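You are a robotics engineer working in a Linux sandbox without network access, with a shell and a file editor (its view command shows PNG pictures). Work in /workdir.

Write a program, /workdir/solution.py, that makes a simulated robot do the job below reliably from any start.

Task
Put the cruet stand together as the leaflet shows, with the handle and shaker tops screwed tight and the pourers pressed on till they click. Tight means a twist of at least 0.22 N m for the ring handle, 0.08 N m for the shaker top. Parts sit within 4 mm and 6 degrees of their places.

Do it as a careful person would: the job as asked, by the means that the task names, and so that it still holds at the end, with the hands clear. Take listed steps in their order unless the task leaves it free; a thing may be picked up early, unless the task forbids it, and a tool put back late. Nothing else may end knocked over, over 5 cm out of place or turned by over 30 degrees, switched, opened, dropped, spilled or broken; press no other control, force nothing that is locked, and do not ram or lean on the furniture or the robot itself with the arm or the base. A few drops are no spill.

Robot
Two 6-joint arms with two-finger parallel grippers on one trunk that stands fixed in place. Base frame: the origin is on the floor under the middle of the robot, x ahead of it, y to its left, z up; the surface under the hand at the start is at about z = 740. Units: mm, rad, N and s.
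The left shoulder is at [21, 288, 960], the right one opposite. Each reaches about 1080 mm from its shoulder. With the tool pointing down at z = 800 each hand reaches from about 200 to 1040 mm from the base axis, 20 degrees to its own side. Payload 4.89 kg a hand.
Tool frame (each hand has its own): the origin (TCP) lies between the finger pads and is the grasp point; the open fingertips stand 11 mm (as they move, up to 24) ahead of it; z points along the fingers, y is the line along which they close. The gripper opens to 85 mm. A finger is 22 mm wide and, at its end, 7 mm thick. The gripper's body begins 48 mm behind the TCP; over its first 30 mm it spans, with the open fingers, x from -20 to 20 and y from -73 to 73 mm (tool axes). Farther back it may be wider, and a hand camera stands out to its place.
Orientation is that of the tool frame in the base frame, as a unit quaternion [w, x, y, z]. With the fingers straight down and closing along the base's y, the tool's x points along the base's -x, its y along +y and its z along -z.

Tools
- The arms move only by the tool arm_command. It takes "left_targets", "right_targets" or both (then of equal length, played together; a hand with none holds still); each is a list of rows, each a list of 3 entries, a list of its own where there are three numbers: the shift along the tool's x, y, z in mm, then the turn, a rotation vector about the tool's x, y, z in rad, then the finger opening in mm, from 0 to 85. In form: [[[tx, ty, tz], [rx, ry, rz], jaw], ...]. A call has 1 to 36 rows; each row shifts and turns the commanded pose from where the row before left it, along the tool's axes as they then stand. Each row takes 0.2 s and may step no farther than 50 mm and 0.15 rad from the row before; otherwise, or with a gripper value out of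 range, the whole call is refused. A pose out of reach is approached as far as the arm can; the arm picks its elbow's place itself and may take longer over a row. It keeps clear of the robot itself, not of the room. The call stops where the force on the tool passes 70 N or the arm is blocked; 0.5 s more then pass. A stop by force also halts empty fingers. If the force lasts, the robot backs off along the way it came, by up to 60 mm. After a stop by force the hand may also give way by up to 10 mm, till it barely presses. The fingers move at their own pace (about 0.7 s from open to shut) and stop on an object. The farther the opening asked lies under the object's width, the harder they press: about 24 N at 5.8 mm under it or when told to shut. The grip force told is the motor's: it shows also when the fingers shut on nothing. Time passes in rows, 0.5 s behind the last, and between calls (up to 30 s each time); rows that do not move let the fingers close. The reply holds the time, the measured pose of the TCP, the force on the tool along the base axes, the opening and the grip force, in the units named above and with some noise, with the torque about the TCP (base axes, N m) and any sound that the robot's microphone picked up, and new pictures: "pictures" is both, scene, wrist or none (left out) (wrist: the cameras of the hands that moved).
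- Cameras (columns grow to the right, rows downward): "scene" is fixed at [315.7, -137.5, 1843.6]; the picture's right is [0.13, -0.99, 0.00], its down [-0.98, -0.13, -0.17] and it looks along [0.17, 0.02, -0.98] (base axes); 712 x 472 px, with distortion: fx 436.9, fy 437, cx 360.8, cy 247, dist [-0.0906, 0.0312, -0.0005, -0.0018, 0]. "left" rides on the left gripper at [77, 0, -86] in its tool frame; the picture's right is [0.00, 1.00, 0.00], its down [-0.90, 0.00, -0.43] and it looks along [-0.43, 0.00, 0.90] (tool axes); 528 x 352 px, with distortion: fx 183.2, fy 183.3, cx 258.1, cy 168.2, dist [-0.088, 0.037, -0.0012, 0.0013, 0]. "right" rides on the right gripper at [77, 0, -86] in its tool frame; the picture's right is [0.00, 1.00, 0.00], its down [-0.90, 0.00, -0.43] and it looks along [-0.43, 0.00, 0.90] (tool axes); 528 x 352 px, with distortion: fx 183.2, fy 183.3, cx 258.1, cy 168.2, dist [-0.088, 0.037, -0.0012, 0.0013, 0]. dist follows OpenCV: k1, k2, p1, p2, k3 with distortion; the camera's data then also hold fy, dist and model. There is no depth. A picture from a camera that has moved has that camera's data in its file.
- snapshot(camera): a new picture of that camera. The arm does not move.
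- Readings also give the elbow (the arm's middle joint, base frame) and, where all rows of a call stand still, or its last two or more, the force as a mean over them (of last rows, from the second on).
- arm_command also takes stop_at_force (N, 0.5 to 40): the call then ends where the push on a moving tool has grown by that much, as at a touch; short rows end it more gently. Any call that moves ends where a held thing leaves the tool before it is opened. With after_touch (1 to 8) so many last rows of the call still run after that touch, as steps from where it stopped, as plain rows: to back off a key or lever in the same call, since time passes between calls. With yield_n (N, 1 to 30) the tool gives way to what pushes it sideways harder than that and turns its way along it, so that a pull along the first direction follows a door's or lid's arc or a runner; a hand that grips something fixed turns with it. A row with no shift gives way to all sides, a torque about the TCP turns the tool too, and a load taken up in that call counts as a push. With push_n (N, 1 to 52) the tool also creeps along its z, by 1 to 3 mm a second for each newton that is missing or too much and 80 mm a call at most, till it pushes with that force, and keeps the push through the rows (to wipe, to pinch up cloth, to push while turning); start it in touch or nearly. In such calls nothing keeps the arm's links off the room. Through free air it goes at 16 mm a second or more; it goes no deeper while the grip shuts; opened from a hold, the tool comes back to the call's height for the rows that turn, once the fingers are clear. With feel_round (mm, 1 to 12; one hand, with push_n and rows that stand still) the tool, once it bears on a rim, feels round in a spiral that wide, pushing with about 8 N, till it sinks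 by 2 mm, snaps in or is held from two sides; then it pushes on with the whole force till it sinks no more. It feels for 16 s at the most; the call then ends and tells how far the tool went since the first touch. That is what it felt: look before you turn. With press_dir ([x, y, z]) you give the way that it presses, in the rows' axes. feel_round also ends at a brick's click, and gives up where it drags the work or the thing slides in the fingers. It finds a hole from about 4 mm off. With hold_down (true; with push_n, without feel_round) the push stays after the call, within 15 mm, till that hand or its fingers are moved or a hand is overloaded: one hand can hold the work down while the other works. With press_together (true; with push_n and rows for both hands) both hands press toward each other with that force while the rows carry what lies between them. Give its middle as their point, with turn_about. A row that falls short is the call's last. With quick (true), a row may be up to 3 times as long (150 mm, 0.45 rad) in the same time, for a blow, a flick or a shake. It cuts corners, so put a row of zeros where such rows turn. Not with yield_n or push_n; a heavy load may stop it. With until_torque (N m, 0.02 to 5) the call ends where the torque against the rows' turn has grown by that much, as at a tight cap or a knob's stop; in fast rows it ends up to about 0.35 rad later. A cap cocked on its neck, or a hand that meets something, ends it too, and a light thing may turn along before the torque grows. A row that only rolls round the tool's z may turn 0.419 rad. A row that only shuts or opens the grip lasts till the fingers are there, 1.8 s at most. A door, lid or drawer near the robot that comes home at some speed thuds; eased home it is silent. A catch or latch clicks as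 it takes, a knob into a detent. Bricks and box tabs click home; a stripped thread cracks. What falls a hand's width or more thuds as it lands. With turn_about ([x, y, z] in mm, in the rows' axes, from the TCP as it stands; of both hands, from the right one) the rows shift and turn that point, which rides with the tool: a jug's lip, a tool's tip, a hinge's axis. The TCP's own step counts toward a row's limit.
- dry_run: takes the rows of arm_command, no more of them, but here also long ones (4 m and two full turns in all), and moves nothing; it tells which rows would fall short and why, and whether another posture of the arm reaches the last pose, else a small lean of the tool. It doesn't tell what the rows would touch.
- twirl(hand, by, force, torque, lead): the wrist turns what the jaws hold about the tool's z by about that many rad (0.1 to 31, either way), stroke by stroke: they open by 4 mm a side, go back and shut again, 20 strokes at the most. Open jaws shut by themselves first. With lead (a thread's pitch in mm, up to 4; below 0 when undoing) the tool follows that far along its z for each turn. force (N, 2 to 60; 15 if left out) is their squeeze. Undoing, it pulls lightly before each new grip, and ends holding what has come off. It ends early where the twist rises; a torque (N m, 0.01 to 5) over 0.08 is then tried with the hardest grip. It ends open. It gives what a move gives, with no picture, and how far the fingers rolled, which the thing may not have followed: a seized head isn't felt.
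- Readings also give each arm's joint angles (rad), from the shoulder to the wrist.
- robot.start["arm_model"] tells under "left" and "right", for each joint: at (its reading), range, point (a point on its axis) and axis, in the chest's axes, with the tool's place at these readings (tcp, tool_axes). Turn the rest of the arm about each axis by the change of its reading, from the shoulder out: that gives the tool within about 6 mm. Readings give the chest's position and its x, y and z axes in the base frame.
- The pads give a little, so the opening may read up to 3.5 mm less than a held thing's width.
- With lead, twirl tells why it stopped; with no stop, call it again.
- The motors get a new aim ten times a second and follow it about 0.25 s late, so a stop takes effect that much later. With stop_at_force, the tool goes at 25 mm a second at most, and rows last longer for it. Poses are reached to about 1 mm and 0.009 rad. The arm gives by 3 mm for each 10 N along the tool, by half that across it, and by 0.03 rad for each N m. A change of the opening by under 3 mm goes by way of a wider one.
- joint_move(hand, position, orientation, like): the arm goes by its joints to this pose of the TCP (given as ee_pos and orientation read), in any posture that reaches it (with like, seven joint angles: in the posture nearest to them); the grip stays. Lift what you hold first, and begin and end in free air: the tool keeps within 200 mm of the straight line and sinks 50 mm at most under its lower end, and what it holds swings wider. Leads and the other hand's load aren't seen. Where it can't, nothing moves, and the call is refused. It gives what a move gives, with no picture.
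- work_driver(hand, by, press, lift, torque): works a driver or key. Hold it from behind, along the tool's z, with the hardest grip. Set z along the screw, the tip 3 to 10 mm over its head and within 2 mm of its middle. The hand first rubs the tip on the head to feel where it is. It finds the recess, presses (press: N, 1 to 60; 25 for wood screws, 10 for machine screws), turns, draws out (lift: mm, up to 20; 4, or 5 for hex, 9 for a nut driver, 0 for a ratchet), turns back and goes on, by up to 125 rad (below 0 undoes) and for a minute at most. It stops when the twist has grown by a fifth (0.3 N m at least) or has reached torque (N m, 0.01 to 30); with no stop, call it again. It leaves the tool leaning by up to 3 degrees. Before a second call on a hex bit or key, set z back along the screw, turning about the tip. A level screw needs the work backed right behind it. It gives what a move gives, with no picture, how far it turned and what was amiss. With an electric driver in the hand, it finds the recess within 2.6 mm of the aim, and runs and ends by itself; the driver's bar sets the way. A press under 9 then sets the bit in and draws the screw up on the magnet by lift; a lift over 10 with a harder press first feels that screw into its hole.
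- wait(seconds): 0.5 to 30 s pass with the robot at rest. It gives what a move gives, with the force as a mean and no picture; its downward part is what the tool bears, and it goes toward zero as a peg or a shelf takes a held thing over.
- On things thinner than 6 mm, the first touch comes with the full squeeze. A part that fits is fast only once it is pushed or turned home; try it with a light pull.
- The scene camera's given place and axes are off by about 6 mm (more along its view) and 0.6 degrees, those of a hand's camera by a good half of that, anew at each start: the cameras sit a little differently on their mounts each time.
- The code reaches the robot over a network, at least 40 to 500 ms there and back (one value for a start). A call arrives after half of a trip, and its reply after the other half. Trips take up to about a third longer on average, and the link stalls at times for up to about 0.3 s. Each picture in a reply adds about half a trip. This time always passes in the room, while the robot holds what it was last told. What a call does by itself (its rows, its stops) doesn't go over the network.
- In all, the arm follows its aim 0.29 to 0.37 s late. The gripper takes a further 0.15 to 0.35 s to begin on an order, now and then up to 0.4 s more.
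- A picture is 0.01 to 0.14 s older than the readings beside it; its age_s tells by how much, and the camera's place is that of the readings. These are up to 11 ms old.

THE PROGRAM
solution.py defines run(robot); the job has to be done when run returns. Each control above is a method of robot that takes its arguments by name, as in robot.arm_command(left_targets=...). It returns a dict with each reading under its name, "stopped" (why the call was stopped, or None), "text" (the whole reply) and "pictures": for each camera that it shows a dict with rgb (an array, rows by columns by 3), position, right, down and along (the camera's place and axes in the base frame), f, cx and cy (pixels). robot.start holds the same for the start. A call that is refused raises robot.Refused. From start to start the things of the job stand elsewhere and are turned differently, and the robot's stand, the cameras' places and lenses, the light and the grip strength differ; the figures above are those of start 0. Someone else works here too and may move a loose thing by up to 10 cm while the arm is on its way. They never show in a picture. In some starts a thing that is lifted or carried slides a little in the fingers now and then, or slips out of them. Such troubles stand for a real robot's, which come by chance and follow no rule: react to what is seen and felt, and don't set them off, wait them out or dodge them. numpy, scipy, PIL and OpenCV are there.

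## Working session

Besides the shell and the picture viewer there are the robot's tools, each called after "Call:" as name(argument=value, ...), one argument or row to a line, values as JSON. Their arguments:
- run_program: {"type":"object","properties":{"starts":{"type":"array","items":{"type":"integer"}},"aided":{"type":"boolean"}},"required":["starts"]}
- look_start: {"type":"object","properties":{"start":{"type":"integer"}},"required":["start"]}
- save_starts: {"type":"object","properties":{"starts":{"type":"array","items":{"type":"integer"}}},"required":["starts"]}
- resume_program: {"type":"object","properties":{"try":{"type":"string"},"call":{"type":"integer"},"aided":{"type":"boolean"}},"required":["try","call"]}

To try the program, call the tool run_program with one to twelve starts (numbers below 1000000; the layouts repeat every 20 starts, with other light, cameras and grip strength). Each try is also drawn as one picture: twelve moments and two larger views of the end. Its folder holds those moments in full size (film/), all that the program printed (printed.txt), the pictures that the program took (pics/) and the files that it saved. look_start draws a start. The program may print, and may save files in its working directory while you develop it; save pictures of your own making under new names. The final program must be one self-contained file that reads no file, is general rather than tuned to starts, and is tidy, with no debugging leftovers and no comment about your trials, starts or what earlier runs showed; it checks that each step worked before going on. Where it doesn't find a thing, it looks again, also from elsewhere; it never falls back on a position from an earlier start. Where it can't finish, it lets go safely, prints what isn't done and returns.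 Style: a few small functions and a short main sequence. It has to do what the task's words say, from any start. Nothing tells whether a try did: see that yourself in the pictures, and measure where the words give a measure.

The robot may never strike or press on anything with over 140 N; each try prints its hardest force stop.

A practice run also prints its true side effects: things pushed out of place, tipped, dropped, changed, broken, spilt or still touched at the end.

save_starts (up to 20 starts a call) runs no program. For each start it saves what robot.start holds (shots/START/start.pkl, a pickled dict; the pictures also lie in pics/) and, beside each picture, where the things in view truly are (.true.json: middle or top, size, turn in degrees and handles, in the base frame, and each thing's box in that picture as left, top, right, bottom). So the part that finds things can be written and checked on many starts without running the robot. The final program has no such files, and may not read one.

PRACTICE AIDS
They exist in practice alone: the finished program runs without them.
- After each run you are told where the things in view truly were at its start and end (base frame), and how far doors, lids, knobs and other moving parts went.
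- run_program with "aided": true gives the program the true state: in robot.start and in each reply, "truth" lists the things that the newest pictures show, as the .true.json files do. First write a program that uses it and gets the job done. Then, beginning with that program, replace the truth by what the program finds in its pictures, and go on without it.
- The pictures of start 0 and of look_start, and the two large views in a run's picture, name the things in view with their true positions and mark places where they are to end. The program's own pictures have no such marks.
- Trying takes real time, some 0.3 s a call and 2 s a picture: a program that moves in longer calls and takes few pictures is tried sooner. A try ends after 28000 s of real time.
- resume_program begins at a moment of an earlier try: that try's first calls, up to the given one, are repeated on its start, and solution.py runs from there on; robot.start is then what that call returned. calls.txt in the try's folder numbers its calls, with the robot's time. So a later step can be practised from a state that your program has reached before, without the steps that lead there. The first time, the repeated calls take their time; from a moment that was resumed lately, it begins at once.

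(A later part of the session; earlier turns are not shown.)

```bash
cd /workdir && cat src/10_head.py src/20_shapes.py src/25_arm.py src/30_views.py
```

```text
"""Puts the cruet stand together as its leaflet shows.

The hand cameras are calibrated on the leaflet, the parts are found by fitting their outlines to several
pictures, and each part is then picked, checked in the hand, lowered by feel, fastened and checked in its place.
Lengths are in mm, angles in rad, forces in N; a pose is a 4 x 4 matrix.
"""
from collections import Counter
from contextlib import suppress
from dataclasses import dataclass
from functools import lru_cache
from itertools import combinations, islice, product

import cv2
import numpy as np
from scipy.optimize import least_squares, linprog
from scipy.spatial.transform import Rotation

TABLE = 740.0
MAT = 9.0
X, Y, Z = np.eye(3)
DEG = np.pi / 180


class Trouble(Exception):
    """A step did not go as planned."""


# ---------------------------------------------------------------------------------------------- poses

def turn(vector):
    return Rotation.from_rotvec(vector).as_matrix()


def turn_vector(axes):
    return Rotation.from_matrix(axes).as_rotvec()


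def pose(place=(0, 0, 0), axes=np.eye(3)):
    T = np.eye(4)
    T[:3, :3], T[:3, 3] = axes, place
    return T


def spin(angle):
    return pose(axes=turn(Z * angle))


def shifted(T, by):
    return pose(T[:3, 3] + by, T[:3, :3])


def apply(T, points):
    return (np.reshape(points, (-1, 3)) @ T[:3, :3].T + T[:3, 3]).reshape(np.shape(points))


def inverse(T):
    return pose(-T[:3, 3] @ T[:3, :3], T[:3, :3].T)


def length(v):
    return np.sqrt(np.einsum("...i,...i", v, v))


def unit(v):
    return v / np.maximum(length(v), 1e-9)[..., None]


def wrap(angle):
    return (angle + np.pi) % (2 * np.pi) - np.pi


def swing(a, b):
    """The turn vector of the least turn that takes direction a to direction b."""
    across = np.cross(a, b)
    return unit(across) * np.arctan2(length(across), a @ b)


def lean_of(T):
    return length(swing(Z, T[:3, 2]))


def upright(T, about):
    return pose(apply(T, about), turn(swing(T[:3, 2], Z)) @ T[:3, :3]) @ pose(-about)


def standing(T, place):
    """The upright pose at a place with the heading of T."""
    return pose(place, upright(T, 0 * Z)[:3, :3])


def angle_between(A, B):
    return length(turn_vector(A[:3, :3].T @ B[:3, :3]))
# --------------------------------------------------------------------------------------------- shapes

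class Lathe:
    """A solid of revolution, given by its section as (radius, height) corners, counter-clockwise."""
    CELL = 0.25

    def __init__(self, section, place=(0, 0, 0), axes=np.eye(3)):
        self.T = pose(place, axes)
        a = np.array(section, float)
        side = np.roll(a, -1, 0) - a
        normal = unit(side[:, ::-1] * [1, -1])
        real = a[:, 0] + a[:, 0] + side[:, 0] > 0
        self.low, self.high = np.array([0, a[:, 1].min() - 8]), a.max(0) + 8
        cells = np.stack(np.meshgrid(*map(np.arange, self.low, self.high + 1, [self.CELL] * 2), indexing="ij"), -1)
        to = cells[:, :, None] - a[real]
        along = np.clip((to * side[real]).sum(-1) / length(side[real]) ** 2, 0, 1)
        inside = cv2.fillPoly(np.zeros(cells.shape[:2], np.uint8),
                              [np.int32((a - self.low)[:, ::-1] / self.CELL)], 1)
        self.field = length(to - along[..., None] * side[real]).min(-1) * (1 - 2.0 * inside)
        self.flanks = np.array([[*(a[i] + side[i] * (k + 0.5) / n), *normal[i]] for i in np.flatnonzero(real)
                                for n in [int(length(side[i]) / 3) + 1] for k in range(n) if abs(normal[i, 0]) > 0.05])
        corners = []
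        for (r, z), before, after in zip(a, np.roll(normal, 1, 0), normal):
            t = np.linspace(0, 2 * np.pi, max(14, int(r * 1.8)), endpoint=False) + z
            out = np.c_[np.cos(t), np.sin(t), 0 * t]
            if r > 0:
                corners.append([out * r + Z * z, np.cross(Z, out)] + [out * n[0] + Z * n[1] for n in (before, after)])
        self.corners = [np.concatenate(c) for c in zip(*corners)]

    def distance(self, points):
        r, z = np.sqrt(points[..., 0] ** 2 + points[..., 1] ** 2), points[..., 2]
        near_r, near_z = np.minimum(r, self.high[0]), np.minimum(np.maximum(z, self.low[1]), self.high[1])
        near = self.field[np.int32(near_r / self.CELL + 0.5), np.int32((near_z - self.low[1]) / self.CELL + 0.5)]
        beyond = np.sqrt((r - near_r) ** 2 + (z - near_z) ** 2)
        return np.where(beyond > 0, np.sqrt((near - 8) ** 2 + (beyond + 8) ** 2), near)

    def grazing(self, eye):
        """Points where the eye's rays graze the flanks, and the normals there."""
        r, z, nr, nz = self.flanks.T
        cosine = (r - nz * (eye[2] - z) / nr) / max(np.hypot(*eye[:2]), 1e-6)
        r, z, nr, nz, cosine = (np.tile(v[abs(cosine) < 0.98], 2) for v in (r, z, nr, nz, cosine))
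        t = np.arctan2(eye[1], eye[0]) + np.arccos(cosine) * np.repeat([1, -1], len(r) // 2)
        return np.c_[r * np.cos(t), r * np.sin(t), z], np.c_[nr * np.cos(t), nr * np.sin(t), nz]


class Slab:
    """A plate with rounded corners, about the middle of its underside."""

    def __init__(self, size, rounding=0.5, place=(0, 0, 0), axes=np.eye(3)):
        self.T = pose(place, axes)
        self.core, self.rounding, self.height = np.array(size[:2]) / 2 - rounding, rounding, size[2]
        rim, out = [], []
        for quarter in range(4):
            t = (quarter + np.linspace(0, 1, int(rounding / 2) + 2)) * np.pi / 2
            a, b = (self.core * np.sign([np.cos(u), np.sin(u)]) for u in t.mean() + [0, np.pi / 2])
            n = int(length(b - a) / 4) + 2
            normals = np.c_[np.cos(t), np.sin(t)][list(range(1, len(t) - 1)) + [-1] * n]
            rim += list(np.vstack([np.tile(a, (len(t) - 2, 1)), np.linspace(a, b, n)]) + rounding * normals)
            out += list(normals)
        rim, out = np.pad(rim, ((0, 0), (0, 1))), np.pad(out, ((0, 0), (0, 1)))
        up = np.tile(Z, (len(rim), 1))
        self.corners = [np.vstack(pair) for pair in
                        ((rim, rim + Z * self.height), [np.cross(Z, out)] * 2, (-up, out), (out, up))]

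    def distance(self, points):
        def box(a, b):
            return np.sqrt(np.maximum(a, 0) ** 2 + np.maximum(b, 0) ** 2) + np.minimum(np.maximum(a, b), 0)

        side = box(abs(points[..., 0]) - self.core[0], abs(points[..., 1]) - self.core[1]) - self.rounding
        return box(side, abs(points[..., 2] - self.height / 2) - self.height / 2)

    def grazing(self, eye):
        return np.zeros((0, 3)), np.zeros((0, 3))


class Shape:
    """A union of solids, with the headings and leans (degrees) to try it in and how sharp its edges look."""

    def __init__(self, *solids, headings=(0,), falls=(), sharpness=0.6):
        self.solids, self.headings, self.falls, self.sharpness = solids, headings, falls, sharpness
        self.points = np.vstack([apply(s.T, s.corners[0]) for s in solids])
        self.middle = (self.points.min(0) + self.points.max(0)) / 2
        self.half = self.points.max(0) - self.middle
        self.reach = length(self.points - self.middle).max()
        self.height, self.girth = self.points[:, 2].max(), length(self.points[:, :2]).max()

    def distance(self, points):
        return np.min([s.distance(apply(inverse(s.T), points)) for s in self.solids], 0)

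    def edges(self, eye):
        """Points on the edges that face the eye, and the outward direction across each edge as it is seen."""
        points, normals = [], []
        for solid in self.solids:
            local = apply(inverse(solid.T), eye)
            p, tangent, before, after = solid.corners
            facing = np.array([((local - p) * n).sum(1) > 0 for n in (before, after)])
            sharp = (before * after).sum(1) < 0.7
            convex = (np.cross(before, after) * tangent).sum(1) < 0
            keep = np.where(facing[0] == facing[1], facing[0] & sharp, convex)
            across = unit(np.cross(tangent, local - p))
            across *= np.where((across * (before + after)).sum(1) < 0, -1, 1)[:, None]
            graze, normal = solid.grazing(local)
            points.append(apply(solid.T, np.vstack([p[keep], graze])))
            normals.append(np.vstack([across[keep], normal]) @ solid.T[:3, :3].T)
        return np.vstack(points), np.vstack(normals)


def tube(inner, outer, low, high, x=0.0, y=0.0):
    return Lathe([(inner, low), (outer, low), (outer, high), (inner, high)], (x, y, 0))


def torus(radius, thickness, place, axes=np.eye(3)):
    t = np.arange(10) * np.pi / 5
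    return Lathe(np.c_[radius + thickness * np.cos(t), thickness * np.sin(t)], place, axes)


def cup(inner, outer, height):
    return Lathe([(0, 0), (outer, 0), (outer, height), (inner, height), (inner, 4), (0, 4)])


def post(x, y, thick, thin, height):
    return Lathe([(0, DECK), (thick, DECK), (thick, SHELF), (thin, SHELF), (thin, height), (0, height)], (x, y, 0))


# The stand, in the frame of its base: x along it, y toward the back, z up from the table.
DECK, SHELF = 20.0, 48.0
BAR_Y, BACK_Y, POT_Y, SHAKER_Y = -3.3, 24.3, -29.8, -26.0
POST_X, CRUET_X, SHAKER_X = 94.0, 52.0, 66.0

BASE = Shape(Slab((205.5, 125, DECK - 0.8), 20), post(0, BACK_Y, 6.5, 2.9, 153),
             *[post(s * POST_X, BAR_Y, 5, 2.5, 56.5) for s in (-1, 1)],
             *[torus(28.8, 1.3, (s * CRUET_X, BACK_Y, DECK + 0.8)) for s in (-1, 1)],
             headings=range(0, 360, 10))
GALLERY = Shape(Slab((176, 4, 8), place=(0, BAR_Y, 0)), Slab((4, 19, 8), place=(0, BAR_Y + 11, 0)),
                tube(4.2, 8.5, 0, 10, 0, BACK_Y), tube(22.2, 25, 0, 8, 0, POT_Y),
                *[tube(*size, s * x, y) for s in (-1, 1) for size, x, y in (
                    ((3.7, 7, 0, 10), POST_X, BAR_Y), ((24.2, 27, 0, 8), CRUET_X, BACK_Y),
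                    ((18.2, 21, 0, 8), SHAKER_X, SHAKER_Y))], headings=range(0, 360, 8), sharpness=0.53)
COASTER = Shape(tube(0, 26.5, 0, 9), falls=(15,), sharpness=0.53)
STEM = Shape(tube(3.7, 9, 0, 85), falls=(90,))
HANDLE = Shape(Lathe([(0, 0), (12, 0), (12, 11), (10, 15), (6, 18), (0, 19)]),
               torus(19, 3, (0, 0, 34), turn(X * np.pi / 2)), headings=range(0, 180, 20), falls=(102,), sharpness=0.5)
POT = Shape(cup(17.5, 21, 54), falls=(22, 90, 180))
LINER = Shape(cup(13.5, 16.5, 64), falls=(22, 90, 180))
LID = Shape(Lathe([(0, 8), (17.3, 8), (17.3, 0), (21, 0), (21, 12), (14, 15), (5, 16.5), (7, 24.5), (4, 28), (0, 28)]),
            falls=(20, 100, 135))
SHAKER = Shape(Lathe([(0, 0), (17, 0), (17, 62), (14.2, 62), (14.2, 70), (11, 70), (11, 4), (0, 4)]),
               falls=(22, 90, 180))
TOP = Shape(Lathe([(0, 8), (14.8, 8), (14.8, 0), (17.5, 0), (17.5, 11), (13, 13.3), (7, 14.6), (0, 15)]),
            falls=(20, 90, 180), sharpness=0.5)
CRUET = Shape(Lathe([(0, 0), (23, 0), (23, 60), (22.3, 65), (20.5, 70), (18, 75), (14.8, 80), (12, 85), (12, 90),
                     (9, 90), (9, 102), (6.5, 102), (6.5, 80), (0, 80)]), falls=(22, 90))
POURER = Shape(Lathe([(0, 10), (9.8, 10), (9.8, 0), (13.5, 0), (13.5, 14), (4, 17), (2.5, 40), (0, 40)]),
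               falls=(20, 90, 108))
BOARD = Shape(Slab((280, 230, MAT), 15), headings=range(0, 180, 5), sharpness=0.72)


@dataclass(eq=False)
class Thing:
    """Something in the room, with its pose once that is known and the places where a close look did not show it."""
    name: str
    shape: Shape
    colour: str = None
    T: np.ndarray = None
    refuted: tuple = ()

    @property
    def middle(self):
        return apply(self.T, self.shape.middle)

    @property
    def points(self):
        return apply(self.T, self.shape.points)

    @property
    def bounds(self):
        spread = abs(self.T[:3, :3]) @ self.shape.half
        return self.middle - spread, self.middle + spread

    def distance(self, points):
        return self.shape.distance(apply(inverse(self.T), points))


def clearance(things, points, limit=60.0):
    """How far each point is from the things, up to a limit."""
    free = np.zeros(points.shape[:-1]) + limit
    x, y, z = np.moveaxis(points, -1, 0)
    for thing in things:
        low, high = thing.bounds
        near = (z < high[2] + free) & (x > low[0] - free) & (x < high[0] + free) & (y > low[1] - free) \
            & (y < high[1] + free) | (free < 0)
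        if near.any():
            free[near] = np.minimum(free[near], thing.distance(points[near]))
    return free


# ---------------------------------------------------------------------------------- the hand and the arm

DOWN = np.diag([-1.0, 1.0, -1.0])


def tip_reach(opening):
    """How far the fingertips stand ahead of the tool's origin."""
    return np.interp(opening, [0, 18, 30, 44, 60, 85], [24.2, 24, 23.5, 22, 19, 11])


def beads(a, b, radius, widths=(0,)):
    """Rows of balls (x, y, z, radius) from a to b, side by side along x."""
    n = int(length(np.subtract(b, a)) / radius / 1.2) + 2
    return [[*(p + X * x), radius] for p in np.linspace(a, b, n) for x in widths]


@lru_cache(None)
def hand_balls(opening):
    """The gripper as balls in the tool frame, and the same for its camera and the box opposite that."""
    y, tip = opening / 2, tip_reach(opening)
    knee = (0, np.interp(opening, [0, 85], [55, 63]), np.interp(opening, [0, 85], [-64, -87]))
    finger = np.array(
        beads((0, y + 3.5, tip - 3), (0, y + 3.5, tip - 36), 3.6, (-8, -2.7, 2.7, 8))
        + beads((0, y + 8, tip - 14), (0, y + 10, tip - 38), 4.5, (-3.5, 3.5))
        + beads((0, y + 7.5, tip - 45), (0, 13, -77), 6.5, (-13, 0, 13))
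        + beads((0, y + 12, tip - 45), (0, y + 24, tip - 51), 7, (-7, 7))
        + beads((0, y + 24, tip - 51), knee, 7, (-7, 7)) + beads(knee, (0, 31, -83), 8, (-6, 6)))
    rim = [[28 * np.cos(t), 28 * np.sin(t), -110, 10.5] for t in np.arange(16) * np.pi / 8]
    palm = (beads((0, -14, -56), (0, 14, -56), 8, (-12, 0, 12)) + beads((0, -20, -72), (0, 20, -72), 14, (-7, 7))
            + beads((0, -26, -92), (0, 26, -92), 15, (-6, 6)) + rim + beads((0, 0, -135), (0, 0, -250), 40))
    box = beads((-43, -13, -88), (-43, 13, -88), 6.5, (-6.5, 6.5)) + beads((-43, -7, -104), (-43, 7, -104), 15)
    camera = [[83, 0, -100, 21]] + beads((68, 0, -108), (40, 0, -122), 8)
    return np.vstack([finger, finger * [1, -1, 1, 1], palm]), np.array(box + camera)


def shoulder(sign):
    return np.array([60, sign * 420, 960])


def wrist_axes(place, way, sign):
    """The axes of the elbow and of the middle wrist joint for a tool at a place that points a given way."""
    out = (place - 242 * way - shoulder(sign))[:2]
    heading = np.arctan2(out[1], out[0]) + sign * np.arcsin(134 / max(length(out), 134))
    left = np.array([-np.sin(heading), np.cos(heading), 0])
    return left, unit(np.cross(way, left))


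def aimed(place, way, roll, sign):
    """The pose of a tool whose last joint stands at a given roll."""
    axis = wrist_axes(place, way, sign)[1]
    return pose(place, np.c_[-axis, np.cross(axis, way), way]) @ spin(roll)


def rolled(T, roll, sign):
    return aimed(T[:3, 3], T[:3, 2], roll, sign)


def roll_of(T, sign):
    axis = wrist_axes(T[:3, 3], T[:3, 2], sign)[1]
    return np.arctan2(axis @ T[:3, 1], -axis @ T[:3, 0])


def arm_balls(T, sign):
    """The wrist and forearm as balls for a pose of the tool, or None where that arm does not reach it."""
    left, axis = wrist_axes(T[:3, 3], T[:3, 2], sign)
    start, wrist = shoulder(sign), apply(T, -242 * Z)
    end = wrist - 100 * axis + sign * 134 * left
    reach = length(end - start)
    if length((wrist - start)[:2]) < 290 or not 250 < reach < 806 or abs(roll_of(T, sign)) > 2.82 \
            or abs(T[:3, 2] @ left) > 0.85 or T[2, 2] > -0.2:
        return None
    along = (reach ** 2 + 425 ** 2 - 392 ** 2) / (2 * reach)
    way = unit(end - start)
    elbow = start + along * way + np.sqrt(425 ** 2 - along ** 2) * np.cross(way, left)
    joints = [wrist, wrist - 50 * axis, wrist - 100 * axis, wrist - 100 * axis + sign * 67 * left]
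    return np.c_[np.vstack([joints, np.linspace(end, elbow, 7)]), np.full(11, 58)]


def path(A, B, sign, step):
    """Poses from A, not included, to B that a row can take and that keep the last joint within its range."""
    a, b = (np.r_[T[:3, 3], swing(-Z, T[:3, 2]), roll_of(T, sign)] for T in (A, B))
    count = int(length((b - a)[:3]) / step) + 1
    while True:
        poses = [aimed(v[:3], -turn(v[3:6])[:, 2], v[6], sign) for v in np.linspace(a, b, count + 1)]
        most = max(map(angle_between, poses, poses[1:]))
        if most < 0.145:
            return poses[1:]
        count = int(count * most / 0.14) + 1
        if count > 150:
            raise Trouble("the wrist cannot turn that way")


# ------------------------------------------------------------------------------------------- pictures

WOOD = np.array([186, 146, 96])
# Redness, yellowness and brightness of each colour once the table is scaled to WOOD, and how much they vary.
COLOURS = {
    "wood": ((0.22, 0.48, 4.9), (0.06, 0.13, 0.6)), "slate": ((0, 0.01, 4.8), (0.04, 0.05, 0.35)),
    "marble": ((0.04, 0.1, 5.4), (0.05, 0.07, 0.3)), "steel": ((0.04, 0.08, 5), (0.07, 0.12, 0.6)),
    "cork": ((0.26, 0.54, 5.1), (0.04, 0.06, 0.3)), "walnut": ((0.27, 0.56, 4.45), (0.08, 0.13, 0.35)),
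    "white": ((0.07, 0.12, 5.2), (0.06, 0.1, 0.35)), "black": ((0.08, 0.12, 3.7), (0.13, 0.25, 0.6)),
    "red": ((0.8, 0.55, 4.45), (0.25, 0.25, 0.5)), "green": ((-0.25, 0.47, 4.5), (0.16, 0.22, 0.5)),
    "yellow": ((0.25, 1.3, 4.8), (0.12, 0.45, 0.6)), "blue": ((0.05, -0.6, 4.2), (0.2, 0.45, 0.6))}


def read(image, pixels):
    """The image's values at pixels of any shape."""
    flat = np.float32(pixels.reshape(-1, 2))
    rows = np.resize(flat, (len(flat) // 256 + 1, 256, 2))
    values = cv2.remap(image, rows, None, cv2.INTER_LINEAR, borderMode=cv2.BORDER_REPLICATE)
    return values.reshape(-1, *image.shape[2:])[:len(flat)].reshape(pixels.shape[:-1] + image.shape[2:])


def blur(image, sigma):
    return cv2.GaussianBlur(image, (0, 0), sigma)


def likeness(tints, colour):
    """From 1 where a tint is that colour down to 0."""
    mean, spread = COLOURS[colour]
    return 1 / (1 + (length((tints - mean) / spread) / 1.5) ** 4)


def telltale(tints, colour):
    """Below one where tints speak against white, black or blue, which glossy sides make much alike."""
    light, blue = np.median(tints[:, 2]) - 4.6, -0.2 - np.percentile(tints[:, 1], 30)
    return np.interp({"white": light, "black": min(-light, -blue), "blue": blue}.get(colour, 0), [-0.15, 0], [0.3, 1])


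def edge_field(lab):
    """Edge strength from 0 to 1 times the cosine and sine of twice the direction across the edge."""
    dx, dy = (cv2.Sobel(lab, -1, *order, scale=1 / 8) * np.float32([1, 1.3, 1.3]) for order in ((1, 0), (0, 1)))
    field = np.dstack([(dx * dx - dy * dy).sum(2), 2 * (dx * dy).sum(2)]) / (0.035 * lab[..., :1] + 1.5) ** 2
    return field / (1 + length(field))[..., None]


class View:
    """A picture from a hand camera, with the tool's pose, the camera's mount on it and its colour gains."""

    def __init__(self, picture, tool, opening, mount, gain=1.0):
        self.picture, self.tool, self.opening = picture, tool, opening
        self.rgb, self.warp = picture["rgb"], np.array(picture["dist"], float)
        self.lens = np.array([[picture["f"], 0, picture["cx"]], [0, picture["fy"], picture["cy"]], [0, 0, 1]])
        self.lab = blur(cv2.cvtColor(np.float32(self.rgb / 255), cv2.COLOR_RGB2Lab), 0.6)
        red, green, blue = np.log(np.float32(self.rgb * gain + 12)).transpose(2, 0, 1)
        self.tint = np.dstack([red - green, (red + green) / 2 - blue, (red + green + blue) / 3])
        self.T = tool @ mount
        self.eye = self.T[:3, 3]
        self.open = self.mask(opening)
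        self.plain = np.ones_like(self.open)
        self.field = edge_field(self.lab) * self.open[..., None]

    def project(self, points):
        p = np.float32(self.T[:3, :3].T @ points.reshape(-1, 3).T - (self.eye @ self.T[:3, :3])[:, None])
        x, y = np.minimum(np.maximum(p[:2] / np.maximum(p[2], 1e-3), -2.5), 2.5)
        (k1, k2, p1, p2), ((fx, _, cx), (_, fy, cy)) = self.warp[:4].tolist(), self.lens[:2].tolist()
        r = x * x + y * y
        grow = 1 + r * (k1 + k2 * r) + 2 * (p1 * y + p2 * x)
        pixels = np.stack([(x * grow + p2 * r) * fx + cx, (y * grow + p1 * r) * fy + cy], -1)
        return pixels.reshape(points.shape[:-1] + (2,))

    def rays(self, pixels):
        """Directions in the camera's own axes."""
        flat = cv2.undistortPointsIter(np.float64(pixels).reshape(-1, 1, 2), self.lens, self.warp, None, None,
                                       (cv2.TERM_CRITERIA_COUNT, 12, 0))[:, 0]
        return unit(np.c_[flat, np.ones(len(flat))])

    def cover(self, mask, points):
        """Clears the part of a mask that the points span."""
        points = points[unit(points - self.eye) @ self.T[:3, 2] > 0.1]
        if len(points):
            cv2.fillConvexPoly(mask, cv2.convexHull(np.int32(np.rint(self.project(points)))), 0)

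    def mask(self, opening):
        """One where the picture shows the room, zero on the gripper and along the border."""
        mask = np.pad(np.ones(np.subtract(self.rgb.shape[:2], 6), np.uint8), 3)
        balls = hand_balls(round(opening))[0]
        t = np.arange(12)[:, None] * np.pi / 6
        for middle, radius in zip(apply(self.tool, balls[:, :3]), balls[:, 3]):
            ray = unit(middle - self.eye)
            side = unit(np.cross(ray, self.T[:3, 0]))
            if ray @ self.T[:3, 2] > 0.2:
                self.cover(mask, middle + (radius * 1.1 + 1) * (side * np.cos(t) + np.cross(ray, side) * np.sin(t)))
        return mask

    def shows(self, points):
        return read(self.open, self.project(points)) > 0

    def pixel_size(self, points):
        return length(points - self.eye) / self.lens[0, 0]

    def edge_code(self, points, across):
        """What the edge field holds on a full-strength edge that runs through each point."""
        along = np.cross(across, unit(points - self.eye))
        x, y = unit(self.project(points + along) - self.project(points - along)).T
        return np.c_[y * y - x * x, -2 * x * y]


SIGHT = np.r_[1.5:20:1.5, 20:60:2.5, 60:150:4]


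def seen_edges(shape, T, view, others=(), most=1500):
    """The edges of a shape that a view shows, not counting those hidden by itself or by other things."""
    eye = apply(inverse(T), view.eye)
    points, across = shape.edges(eye)
    free = np.flatnonzero(view.shows(apply(T, points)))
    free = free[::len(free) // most + 1]
    points, across = points[free], across[free]
    lines = (points + 0.4 * across)[:, None] + unit(eye - points)[:, None] * SIGHT[SIGHT < 2 * shape.reach, None]
    free = shape.distance(lines).min(1) > -0.15
    points, across = apply(T, points[free]), across[free] @ T[:3, :3].T
    lines = points[:, None] + unit(view.eye - points)[:, None] * SIGHT[1:, None]
    free = clearance(others, lines, 1.0).min(1) > -0.15
    return points[free], across[free]


def contrast(view, points, across, offsets):
    """How strongly the colour changes across edges, from 0 to 1, at offsets given in pixels."""
    step = across * view.pixel_size(points)[:, None]
    middle = view.project(points)
    pixels = middle[:, None] + (view.project(points + step) - middle)[:, None] * offsets[:, None]
    half = (view.project(points + step * 0.6) - middle)[:, None]
    a, b = read(view.lab, pixels - half), read(view.lab, pixels + half)
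    change = length((a - b) * [1, 1.3, 1.3]) / (0.02 * (a[..., 0] + b[..., 0]) + 2)
    return change / (1 + change)


def fit(shape, T, views, others=(), slack=(5, 5, 5, 0.1, 0.1, 0.1), reaches=(3, 2, 1.3, 1), frame=None):
    """Moves a pose till the shape's edges lie on those in the views. The slack tells how freely it may move along
    and turn about the axes of a frame; without one, those of the room at the shape's middle."""
    free = np.kron(np.eye(2), np.eye(3) if frame is None else frame[:3, :3]) * slack
    offsets, moved = np.arange(-7, 7.1, 0.5), np.zeros(6)
    for reach in reaches:
        middle, rows, strength = apply(T, shape.middle) if frame is None else frame[:3, 3], [], []
        for view in views:
            points, across = seen_edges(shape, T, view, others)
            rows.append(np.c_[across, np.cross(points - middle, across)] @ free / view.pixel_size(points)[:, None])
            strength.append(contrast(view, points, across, offsets))
        rows, strength = np.vstack(rows), np.vstack(strength)
        left, centre, right = strength[:, :-2], strength[:, 1:-1], strength[:, 2:]
        peak = (centre >= left) & (centre > right)
        where = offsets[1:-1] + peak * 0.25 * (left - right) / np.minimum(left - 2 * centre + right, -1e-6)
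        step = np.zeros(6)
        for _ in range(6):
            belief = peak * centre ** 2 * np.exp(-0.5 * ((where - (rows @ step)[:, None]) / reach) ** 2)
            weight = belief.sum(1) / (belief.sum(1) + 0.1)
            aim = (belief * where).sum(1) / (belief.sum(1) + 1e-9)
            pull = rows.T * weight * 0.3 / reach ** 2
            step = np.linalg.solve(pull @ rows + np.eye(6), pull @ aim - moved)
        moved += step
        change = free @ step
        T = pose(middle + change[:3], turn(change[3:])) @ pose(-middle) @ T
    return T
```

```bash
cd /workdir && cat src/40_calib.py src/45_find.py src/50_plan.py
```

```text
# ---------------------------------------------------------------------------- calibrating, and the room

def match_features(views):
    """For every feature that two views share: the views' numbers and the rays in the cameras' axes."""
    sift, found, pairs = cv2.SIFT_create(contrastThreshold=0.015, enable_precise_upscale=True), [], []
    for view in views:
        grey = cv2.cvtColor(view.rgb, cv2.COLOR_RGB2GRAY)
        keys = [k for k in sift.detect(grey, cv2.erode(view.open, np.ones((15, 15)))) if k.size < 7]
        if len(keys) > 5:
            keys, looks = sift.compute(grey, keys)
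            found.append((views.index(view), view.rays([k.pt for k in keys]), looks))
    for (a, rays_a, looks_a), (b, rays_b, looks_b) in combinations(found, 2):
        for best, second in cv2.BFMatcher().knnMatch(looks_a, looks_b, k=2):
            if best.distance < 0.72 * second.distance:
                pairs.append((a, b, rays_a[best.queryIdx], rays_b[best.trainIdx]))
    if len(pairs) < 100:
        raise Trouble("the pictures show too little to calibrate a camera")
    return [np.array(column) for column in zip(*pairs)]


PADS = Shape(*[Slab((22, 37.5, 7), 1, (0, y, -7.75), turn(X * np.pi / 2)) for y in (49.5, -42.5)])
PAD_MIDDLE = (0.17, -0.7)


def find_pads(views, mount):
    """Where the point between the open finger pads lies in the camera's frame."""
    views = [View(view.picture, np.eye(4), view.opening, mount) for view in views[:5]]
    for view in views:
        view.open[:] = 0
        view.open[:int(view.project(np.array([11, 46, -20]))[1])] = 1
    T = fit(PADS, np.eye(4), views, slack=(5, 5, 5, 0, 0, 0), reaches=(3, 2, 1.3, 1, 0.7, 0.7))
    return apply(inverse(mount), T[:3, 3])


def calibrate(views, told):
    """The camera mount with which the rays of shared features meet, and the points where they meet."""
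    a, b, ray_a, ray_b = match_features(views)
    tools = np.array([view.tool for view in views])
    share = (np.bincount(a * len(views) + b)[a * len(views) + b] / 25 + 1) ** -0.5

    def mount(x):
        return told @ pose(x[:3], turn(x[3:] * DEG))

    def crossings(x):
        T = tools @ mount(x)
        u, v = (np.einsum("nij,nj->ni", T[k, :3, :3], ray) for k, ray in ((a, ray_a), (b, ray_b)))
        gap, normal = T[b, :3, 3] - T[a, :3, 3], np.cross(u, v)
        miss = (gap * normal).sum(1) / np.hypot(length(np.cross(gap, u)), length(np.cross(gap, v)))
        depth = (np.cross(gap, v) * normal).sum(1) / length(normal) ** 2
        return miss * views[0].lens[0, 0], T[a, :3, 3] + u * depth[:, None], length(normal)

    def errors(x, scale, pads):
        anchor = [] if pads is None else (apply(mount(x), pads)[1:] - PAD_MIDDLE) / 0.15
        return np.r_[np.arctan(crossings(x)[0] / scale) * share * scale / 0.2, x / np.repeat([4, 0.3], 3), anchor]

    x = np.zeros(6)
    for scale in (2, 0.7, 0.3):
        pads = find_pads(views, mount(x)) if scale < 0.5 else None
        x = least_squares(errors, x, args=(scale, pads)).x
    miss, points, angle = crossings(x)
    return mount(x), points[(abs(miss) < 0.6) & (angle > 0.15)]


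def find_leaflet(points):
    """The leaflet is the steep plane on which most features lie; its stand is taken as part of it."""
    points = points[(points[:, 2] > TABLE + 25) & (points[:, 2] < TABLE + 300)]
    trios = points[np.random.default_rng(0).integers(len(points), size=(400, 3))]
    normals = unit(np.cross(trios[:, 1] - trios[:, 0], trios[:, 2] - trios[:, 0]))
    on = abs(points @ normals.T - (trios[:, 0] * normals).sum(1)) < 4
    points = points[on[:, np.argmax(on.sum(0) * (abs(normals[:, 2]) < 0.8) * length(normals))]]
    normal = np.linalg.svd(points - points.mean(0), full_matrices=False)[2][2]
    normal *= -np.sign(normal[0])
    along = unit(np.cross(Z, normal))
    up = np.cross(normal, along)
    low, high = np.percentile(points @ along, [0.5, 99.5])
    foot = points.mean(0) + along * ((low + high) / 2 - points.mean(0) @ along)
    foot += up * (TABLE - foot[2]) / up[2]
    shape = Shape(Slab((high - low + 60, 320, 120), 1, (0, 145, -118)))
    return Thing("leaflet", shape, T=pose(foot, np.c_[along, up, normal]))


def floor_grid(low, high, step, z):
    return np.stack(np.meshgrid(*map(np.arange, low, high, [step] * 2), [z], indexing="ij"), -1)[:, :, 0]


def colour_gain(views):
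    """The gains that bring the table, the yellower half of what lies below the camera, to its usual colour."""
    grid = floor_grid((300, -350), (950, 550), 10, TABLE)
    seen = np.vstack([read(view.rgb, view.project(grid))[view.shows(grid) & (length(grid - view.eye) < 500)]
                      for view in views])
    yellow = (seen[:, 0] + 12.0) / (seen[:, 2] + 12.0)
    return WOOD / np.median(seen[yellow > np.median(yellow)], 0)


def floor_map(views, grid, value):
    """The mean over the views of value(view, pixels) on a grid in the room; near views count most."""
    total, weights = 0, 0.03
    for view in views:
        pixels = view.project(grid)
        weight = read(view.open, pixels) * (250 / np.maximum(length(grid - view.eye), 200)) ** 3
        total, weights = total + weight * value(view, pixels), weights + weight
    return total / weights


def find_table(views):
    """The lowest and the highest x and y of the table top."""
    grid = floor_grid((150, -900), (1300, 1000), 5, TABLE)
    wood = floor_map(views, grid, lambda view, pixels: likeness(read(view.tint, pixels), "wood")) > 0.5
    x, y = grid[wood.sum(1) > 25, 0, 0], grid[0, wood.sum(0) > 25, 1]
    return np.array([[x.min(), y.min()], [x.max(), y.max()]])


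# -------------------------------------------------------------------------------------- finding things

def nearest_views(views, point, count):
    useful = [view for view in views if view.shows(point[None])[0] and 110 < length(view.eye - point) < 650]
    return sorted(useful, key=lambda view: length(view.eye - point))[:count]


def rests(shape, fallen):
    """Turns in which a shape may be at rest: standing, or else leaning or lying."""
    if fallen:
        return [turn(Z * heading) @ turn(X * lean * DEG) for lean in shape.falls
                for heading in np.linspace(0, 2 * np.pi, 8 if lean < 45 else 18 if lean < 180 else 1, endpoint=False)]
    return [turn(Z * heading * DEG) for heading in shape.headings]


def likely_spots(thing, views, fields, grid, allowed, heights, radius):
    """The places where a thing's colour and edges that belong to nothing else come together, best first."""
    def mean(value):
        return allowed * sum(floor_map(views, grid + Z * z, value) for z in heights)

    size = max(radius / 3, 6) / length(grid[1, 0] - grid[0, 0])
    hope = blur(mean(lambda view, pixels: likeness(read(view.tint, pixels), thing.colour)), size)
    if thing.shape not in (BOARD, BASE):
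        edges = mean(lambda view, pixels: length(read(fields[view], pixels)) * (0.2 + 0.8 * read(view.plain, pixels)))
        hope *= blur(edges, 1.5 * size) ** 2
    peaks = (hope == cv2.dilate(hope, np.ones((7, 7)))) & allowed & (hope > 0)
    return grid[peaks][np.argsort(-hope[peaks])]


def scan(shape, turns, spot, views, fields, radius):
    """Tries a shape in each turn at many places round a spot; gives the best score and pose of each turn."""
    step = np.clip(radius / 14.5, 2.5, 6)
    soft = [blur(fields[view], step / 2.2) for view in views]
    shifts = np.vstack([floor_grid((-7 * step,) * 2, (7.1 * step,) * 2, step, z).reshape(-1, 3)
                        for z in ((0, MAT) if step < 4 else (MAT / 2,))])
    for axes in turns:
        T = pose([*(spot - axes @ shape.middle)[:2], spot[2] - (shape.points @ axes[2]).min()], axes)
        score = np.zeros(len(shifts))
        for view, field in zip(views, soft):
            points, across = seen_edges(shape, T, view, most=80)
            values = read(field, view.project(points + shifts[:, None])) * view.edge_code(points, across)
            score += values.sum((1, 2)) / (len(points) + 8) / max(len(views), 2.5)
        yield score.max(), shifted(T, shifts[score.argmax()])


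def merit(thing, T, views, others, fields=None):
    """About one where the views show a thing's edges and colour at a pose, and how many edges they can show."""
    edge, tints = [], [np.zeros((1, 3))]
    for view in views:
        points, across = seen_edges(thing.shape, T, view, others)
        field = view.field if fields is None else fields[view]
        edge += list((read(field, view.project(points)) * view.edge_code(points, across)).sum(1))
        tints.append(read(view.tint, view.project(points - across * 2.5 * view.pixel_size(points)[:, None])))
    count, tints = len(edge) + 10, np.vstack(tints)
    match = min(1.0, likeness(tints, thing.colour).sum() / count / 0.35) ** 0.5 * telltale(tints, thing.colour)
    return sum(edge) / count / thing.shape.sharpness * match, len(edge)


def flipped(shape, T):
    return T @ pose(shape.middle, turn(X * np.pi)) @ pose(-shape.middle)


def hollowness(shape, T, views):
    """Above zero where near views show the mouth of a cup as darker than its rim, as a closed end is not."""
    t = np.arange(24) * np.pi / 12
    mouth, ring = apply(T, Z * shape.height), np.c_[np.cos(t), np.sin(t), 0 * t] @ T[:3, :3].T
    total = 0.0
    for view in views:
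        if unit(view.eye - mouth) @ T[:3, 2] > 0.4 and view.shows(mouth[None])[0] and view.pixel_size(mouth) < 1.4:
            rim, inside = (np.median(read(view.tint, view.project(mouth + radius * ring))[:, 2])
                           for radius in (shape.girth - 2, shape.girth / 2.5))
            total += rim - inside - 0.38
    return total


def right_way_round(thing, T, views, others):
    """A fitted pose, or the same end for end where the views speak for that."""
    def support(T):
        worth, count = merit(thing, T, views, others)
        return hollowness(shape, T, views) if shape in (POT, LINER) else \
            (worth - (0.5 if shape is SHAKER else 0.75)) * count

    shape = thing.shape
    close = all(view.pixel_size(T[:3, 3]) < 1.4 for view in views)
    if shape in (POT, LINER, SHAKER) or shape is TOP and close or lean_of(T) > 1 and shape not in (STEM, TOP):
        return max(T, fit(shape, flipped(shape, T), views, others), key=support)
    return T


def explain(fields, things):
    """Takes the edges of these things out of the views' edge fields, and notes where the leaflet's print is."""
    for view in fields:
        keep = np.ones_like(view.open)
        for thing in things:
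            if thing.colour is None:
                view.cover(view.plain, thing.points)
            else:
                for pixel in np.int32(np.rint(view.project(seen_edges(thing.shape, thing.T, view)[0]))):
                    cv2.circle(keep, pixel, 2, 0, -1)
        fields[view] = fields[view] * keep[..., None]


def laid_flat(shape, T, boards):
    """The pose in which a flat thing lies, with its middle as low as the table and the boards let it."""
    T = upright(T, shape.middle)
    middle, feet = apply(T, shape.middle), apply(T, shape.points[shape.points[:, 2] < 0.1]) * (X + Y)
    ground = TABLE + MAT * (clearance(boards, feet + Z * (TABLE + MAT / 2)) < 0)
    slope_x, slope_y, z = linprog(Z, -(feet - middle * (X + Y) + Z), -ground, bounds=(None, None)).x
    return pose([*middle[:2], z + shape.middle[2]], turn([slope_y, -slope_x, 0]) @ T[:3, :3]) @ pose(-shape.middle)


def could_rest(points, others):
    """Whether a thing with these points neither floats nor sticks in the table or in another thing."""
    low, gaps = points[:, 2].min() - TABLE, clearance(others, points, 10.0)
    return low > -8 and (low < MAT + 8 or gaps.min() < 5) and np.mean(gaps < -2) < 0.05


def search(thing, views, others, fields, area, level=TABLE):
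    """The best merit and pose for a thing that rests at about a level within an area."""
    shape, grid, best = thing.shape, floor_grid(*area, 5, level), (0.0, None)
    solid = [other for other in others if other.shape is not BOARD or shape is BOARD]
    allowed = clearance(solid, grid + 12 * Z, 10.0) > 0
    if level > TABLE:
        allowed &= clearance(solid, grid, 30.0) < 30
    for fallen in (False, True)[:1 + bool(shape.falls)]:
        turns, tried, radius = rests(shape, fallen), [], shape.reach if fallen else shape.girth
        heights = [12] if fallen or shape.girth > 50 else np.arange(10, shape.height + 5, 25)
        spots = likely_spots(thing, views, fields, grid, allowed, heights, radius)[:3 + 60 // (len(turns) + 2)]
        for spot in spots:
            found = scan(shape, turns, spot, nearest_views(views, spot + 15 * Z, 4), fields, radius)
            tried += sorted(found, key=lambda pair: -pair[0])[:3]
        last = [thing.T] * (thing.T is not None and not fallen)
        for T in last + [T for _, T in sorted(tried, key=lambda pair: -pair[0])[:5]]:
            near = nearest_views(views, apply(T, shape.middle), 5)
            T = fit(shape, T, near, others, (6, 6, 4, 0.15, 0.15, 0.1), (3, 2, 2, 1.3, 1)) if near else T
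            middle = apply(T, shape.middle)
            if (np.clip(middle[:2], *area) == middle[:2]).all() and could_rest(apply(T, shape.points), solid):
                worth = merit(thing, T, near, others, fields)[0] * (1 - 0.08 * min(lean_of(T), 2))
                worth *= 0.75 ** sum(length(middle - place) < 25 for place in thing.refuted)
                best = max(best, (worth, T), key=lambda pair: pair[0])
            if best[0] > 0.85:
                return best
    return best


# ----------------------------------------------------------------------------------------------- grips

@dataclass
class Grip:
    """A way to hold a part: the tool's pose in the part's frame, the width held, how much it is disliked,
    and in how many even turns about the part's axis it can be had."""
    T: np.ndarray
    width: float
    cost: float = 0.0
    spins: int = 24

    @property
    def straight(self):
        return self.T[2, 2] < -0.999


def grip_at(frame, width, tilt, depth):
    """Holds the frame's origin this deep behind the fingertips, tilted about the line of closing."""
    return frame @ pose(axes=turn(Y * tilt * DEG) @ DOWN) @ pose(Z * (depth - tip_reach(width)))


def band_grips(width, top, heights, tilts=(0, 12, 25, 45, 60, 72), spins=24):
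    """Grips across a round band that ends at a height, with the lowest corner of the fingers at given heights."""
    grips = []
    for (rank, height), tilt in product(enumerate(heights), sorted({s * t for t in tilts for s in (-1, 1)})):
        cos, sin = np.cos(tilt * DEG), max(abs(np.sin(tilt * DEG)), 1e-6)
        for depth in (8, 4)[:1 + (abs(tilt) > 30)]:
            middle = height + depth * cos + 11 * sin
            held = min(top, middle + min(27 / cos, 11 / sin)) - middle + min(depth / cos, 11 / sin)
            if held > 4:
                cost = abs(tilt) / 50 + 5 / held + 0.1 * rank + 0.2 * (depth < 8)
                grips.append(Grip(grip_at(pose(Z * middle), width, tilt, depth), width, cost, spins))
    return grips


def side_grips(width, height):
    """Grips for a part that lies or is upside down, which serve only to lay it elsewhere."""
    return [Grip(grip_at(pose(Z * height), width, side * tilt, depth), width, 0.3 * (depth < 7))
            for tilt in (90, 110, 135, 150) for side in (-1, 1) for depth in (7, 3)]


def gallery_grips():
    """One finger in the pot's ring and one in a cruet's, so that each bears on its ring with both edges."""
    grips = []
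    for side, flip, tilt in product((-1, 1), (0, np.pi), (0, -6, 6, -12, 12, -16, 16)):
        along = unit(np.array([side * CRUET_X, BACK_Y - POT_Y, 0]))
        frame = pose([0, POT_Y, 6.5] + 36.3 * along, np.c_[np.cross(along, Z), along, Z]) @ spin(flip)
        grips.append(Grip(grip_at(frame, 34, tilt, 5.5 - abs(tilt) / 6.5), 34, abs(tilt) / 25, 1))
    return grips


def foot_grips(*ways):
    """Grips across the foot of a handle that lies on its ring, each given by its tilt, height and depth."""
    return [Grip(grip_at(pose(Z * height) @ spin(np.pi / 2), 24, side * tilt, depth - less), 24, 1.5 + less / 4, 2)
            for tilt, height, depth in ways for side in (-1, 1) for less in (0, 3)]


GRIPS = {
    COASTER: band_grips(53, 9, [3.2], (0, 8)), GALLERY: gallery_grips(), STEM: band_grips(18, 85, [62, 35]),
    HANDLE: band_grips(24, 11, [1.2], (0, 12, 25), 2) + foot_grips((50, 0, 4), (60, 1.5, 5), (70, 2.5, 6.5)),
    POT: band_grips(42, 54, [39, 15]), LINER: band_grips(33, 64, [52, 22]),
    LID: band_grips(14, 28, [18], (0, 12)) + band_grips(42, 12, [1.2], (12, 25, 45, 60, 72)),
    SHAKER: band_grips(34, 62, [42, 22]), TOP: band_grips(35, 11, [1.2]), CRUET: band_grips(46, 60, [42, 32]),
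    POURER: band_grips(27, 14, [1.2])}
SIDE_GRIPS = {
    STEM: side_grips(18, 42), HANDLE: foot_grips((88, 3, 8.5), (103, 3, 7.5), (120, 2, 5), (135, 4, 3)),
    POT: side_grips(42, 20), LINER: side_grips(33, 25), LID: side_grips(42, 5), SHAKER: side_grips(34, 25),
    TOP: side_grips(35, 5), CRUET: side_grips(46, 35), POURER: side_grips(27, 7)}


def least_gaps(things, balls):
    """For each thing, its least gap to any of the balls, up to 20."""
    points, radii = np.asfortranarray(balls[:, :3]), balls[:, 3].copy()
    low, high = (points - radii[:, None]).min(0) - 20, (points + radii[:, None]).max(0) + 20
    return np.array([(clearance([thing], points, radii + 20) - radii).min() for thing in things
                     if (thing.bounds[0] < high).all() and (thing.bounds[1] > low).all()] + [20])


def placed_balls(T, opening, sign, rise=0.0):
    """The balls of hand and arm as the hand goes straight up from a pose, or None where that is out of reach."""
    arm = [arm_balls(shifted(T, Z * z), sign) for z in (0, rise)]
    if arm[0] is None or arm[1] is None:
        return None
    balls = np.vstack(hand_balls(round(opening)))
    balls = np.c_[apply(T, balls[:, :3]), balls[:, 3] + 2 * (balls[:, 3] > 6)]
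    return np.vstack([balls + [0, 0, z, 0] for z in np.arange(0, rise + 60 if rise else 1, 14)] + arm)


def risk(T, opening, sign, things, rise=0.0):
    """How near hand and arm come to the things: infinite where they would touch one or do not reach."""
    balls = placed_balls(T, opening, sign, rise)
    if balls is None or (balls[:, 2] - balls[:, 3]).min() < TABLE:
        return np.inf
    gaps = least_gaps(things, balls)
    return np.inf if gaps.min() < 0.3 else np.exp(-gaps / 4).sum()


def rise_clear(part, T, hold):
    """How far a hand must go up from holding a part at a pose for its fingertips to be over the part."""
    return apply(T, part.shape.points)[:, 2].max() - apply(T @ hold, 24 * Z)[2] + 20


@dataclass
class Plan:
    """Which hand takes a part, how, how far open, and in what attitude and at what heading it sets it down."""
    hand: object
    grip: Grip
    hold: np.ndarray
    opening: float
    attitude: np.ndarray
    twist: float = 0.0


def strain(T, sign):
    """A dislike for poses at the end of the arm's reach or of the wrist's roll."""
    return (length((apply(T, -242 * Z) - shoulder(sign))[:2]) / 900) ** 4 + 0.02 * roll_of(T, sign) ** 2


def best_pick(part, grip, sign, things):
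    """The cost, the hold and the opening of the safest way to take a part with a grip."""
    options, ground = [(np.inf, None, None)], [thing for thing in things if thing.colour in ("wood", "slate")]
    for angle in np.linspace(0, 2 * np.pi, grip.spins, endpoint=False):
        hold = spin(angle) @ grip.T
        T = part.T @ hold
        if T[2, 2] < -0.45 and risk(T, grip.width, sign, ground) < np.inf:
            for spare in (16, 9):
                cost = risk(T, grip.width + spare, sign, things + [part], rise_clear(part, part.T, hold))
                options.append((cost + strain(T, sign), hold, grip.width + spare))
                if cost < 1.5:
                    break
    return min(options, key=lambda option: option[0])


def laid(part, hold):
    """The pose over a spot in which a held part lies on its side with the fingers level."""
    lean = lean_of(part.T) if 1.2 < lean_of(part.T) < 2.5 else np.pi / 2
    axes = min((turn(hold[:3, 1] * side * lean) for side in (-1, 1)), key=lambda axes: axes[2] @ hold[:3, 2])
    return pose([*-(axes @ part.shape.middle)[:2], -(part.shape.points @ axes[2]).min()], axes)


def best_twist(plan, seat, things, drop, free=True):
    """The cost and the heading of the safest way to lower a part by some way to a seat."""
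    options = []
    for twist in np.arange(24 if free else 1) * np.pi / 12:
        T, sign = seat @ spin(twist) @ plan.attitude @ plan.hold, plan.hand.sign
        options.append((risk(T, plan.grip.width + 9, sign, things, drop) + strain(T, sign), twist))
    return min(options)


def plan_move(part, seat, hands, things, drop, grips, lay=False, free=True):
    """The best plan to stand or lay a part on a seat with one of the grips, or None; free is to any heading."""
    best, least = None, np.inf
    for grip, hand in product(sorted(grips, key=lambda grip: grip.cost), hands):
        cost = grip.cost + hand.shyness + 0.3 * sum((old.hand is hand) + (old.grip is grip) for old in part.tried)
        if cost + 0.8 < least:
            picking, hold, opening = best_pick(part, grip, hand.sign, things)
            if cost + picking + 0.3 < least:
                plan = Plan(hand, grip, hold, opening, laid(part, hold) if lay else np.eye(4))
                placing, plan.twist = best_twist(plan, seat, things, drop, free)
                if cost + picking + placing < least:
                    best, least = plan, cost + picking + placing
    return best
```

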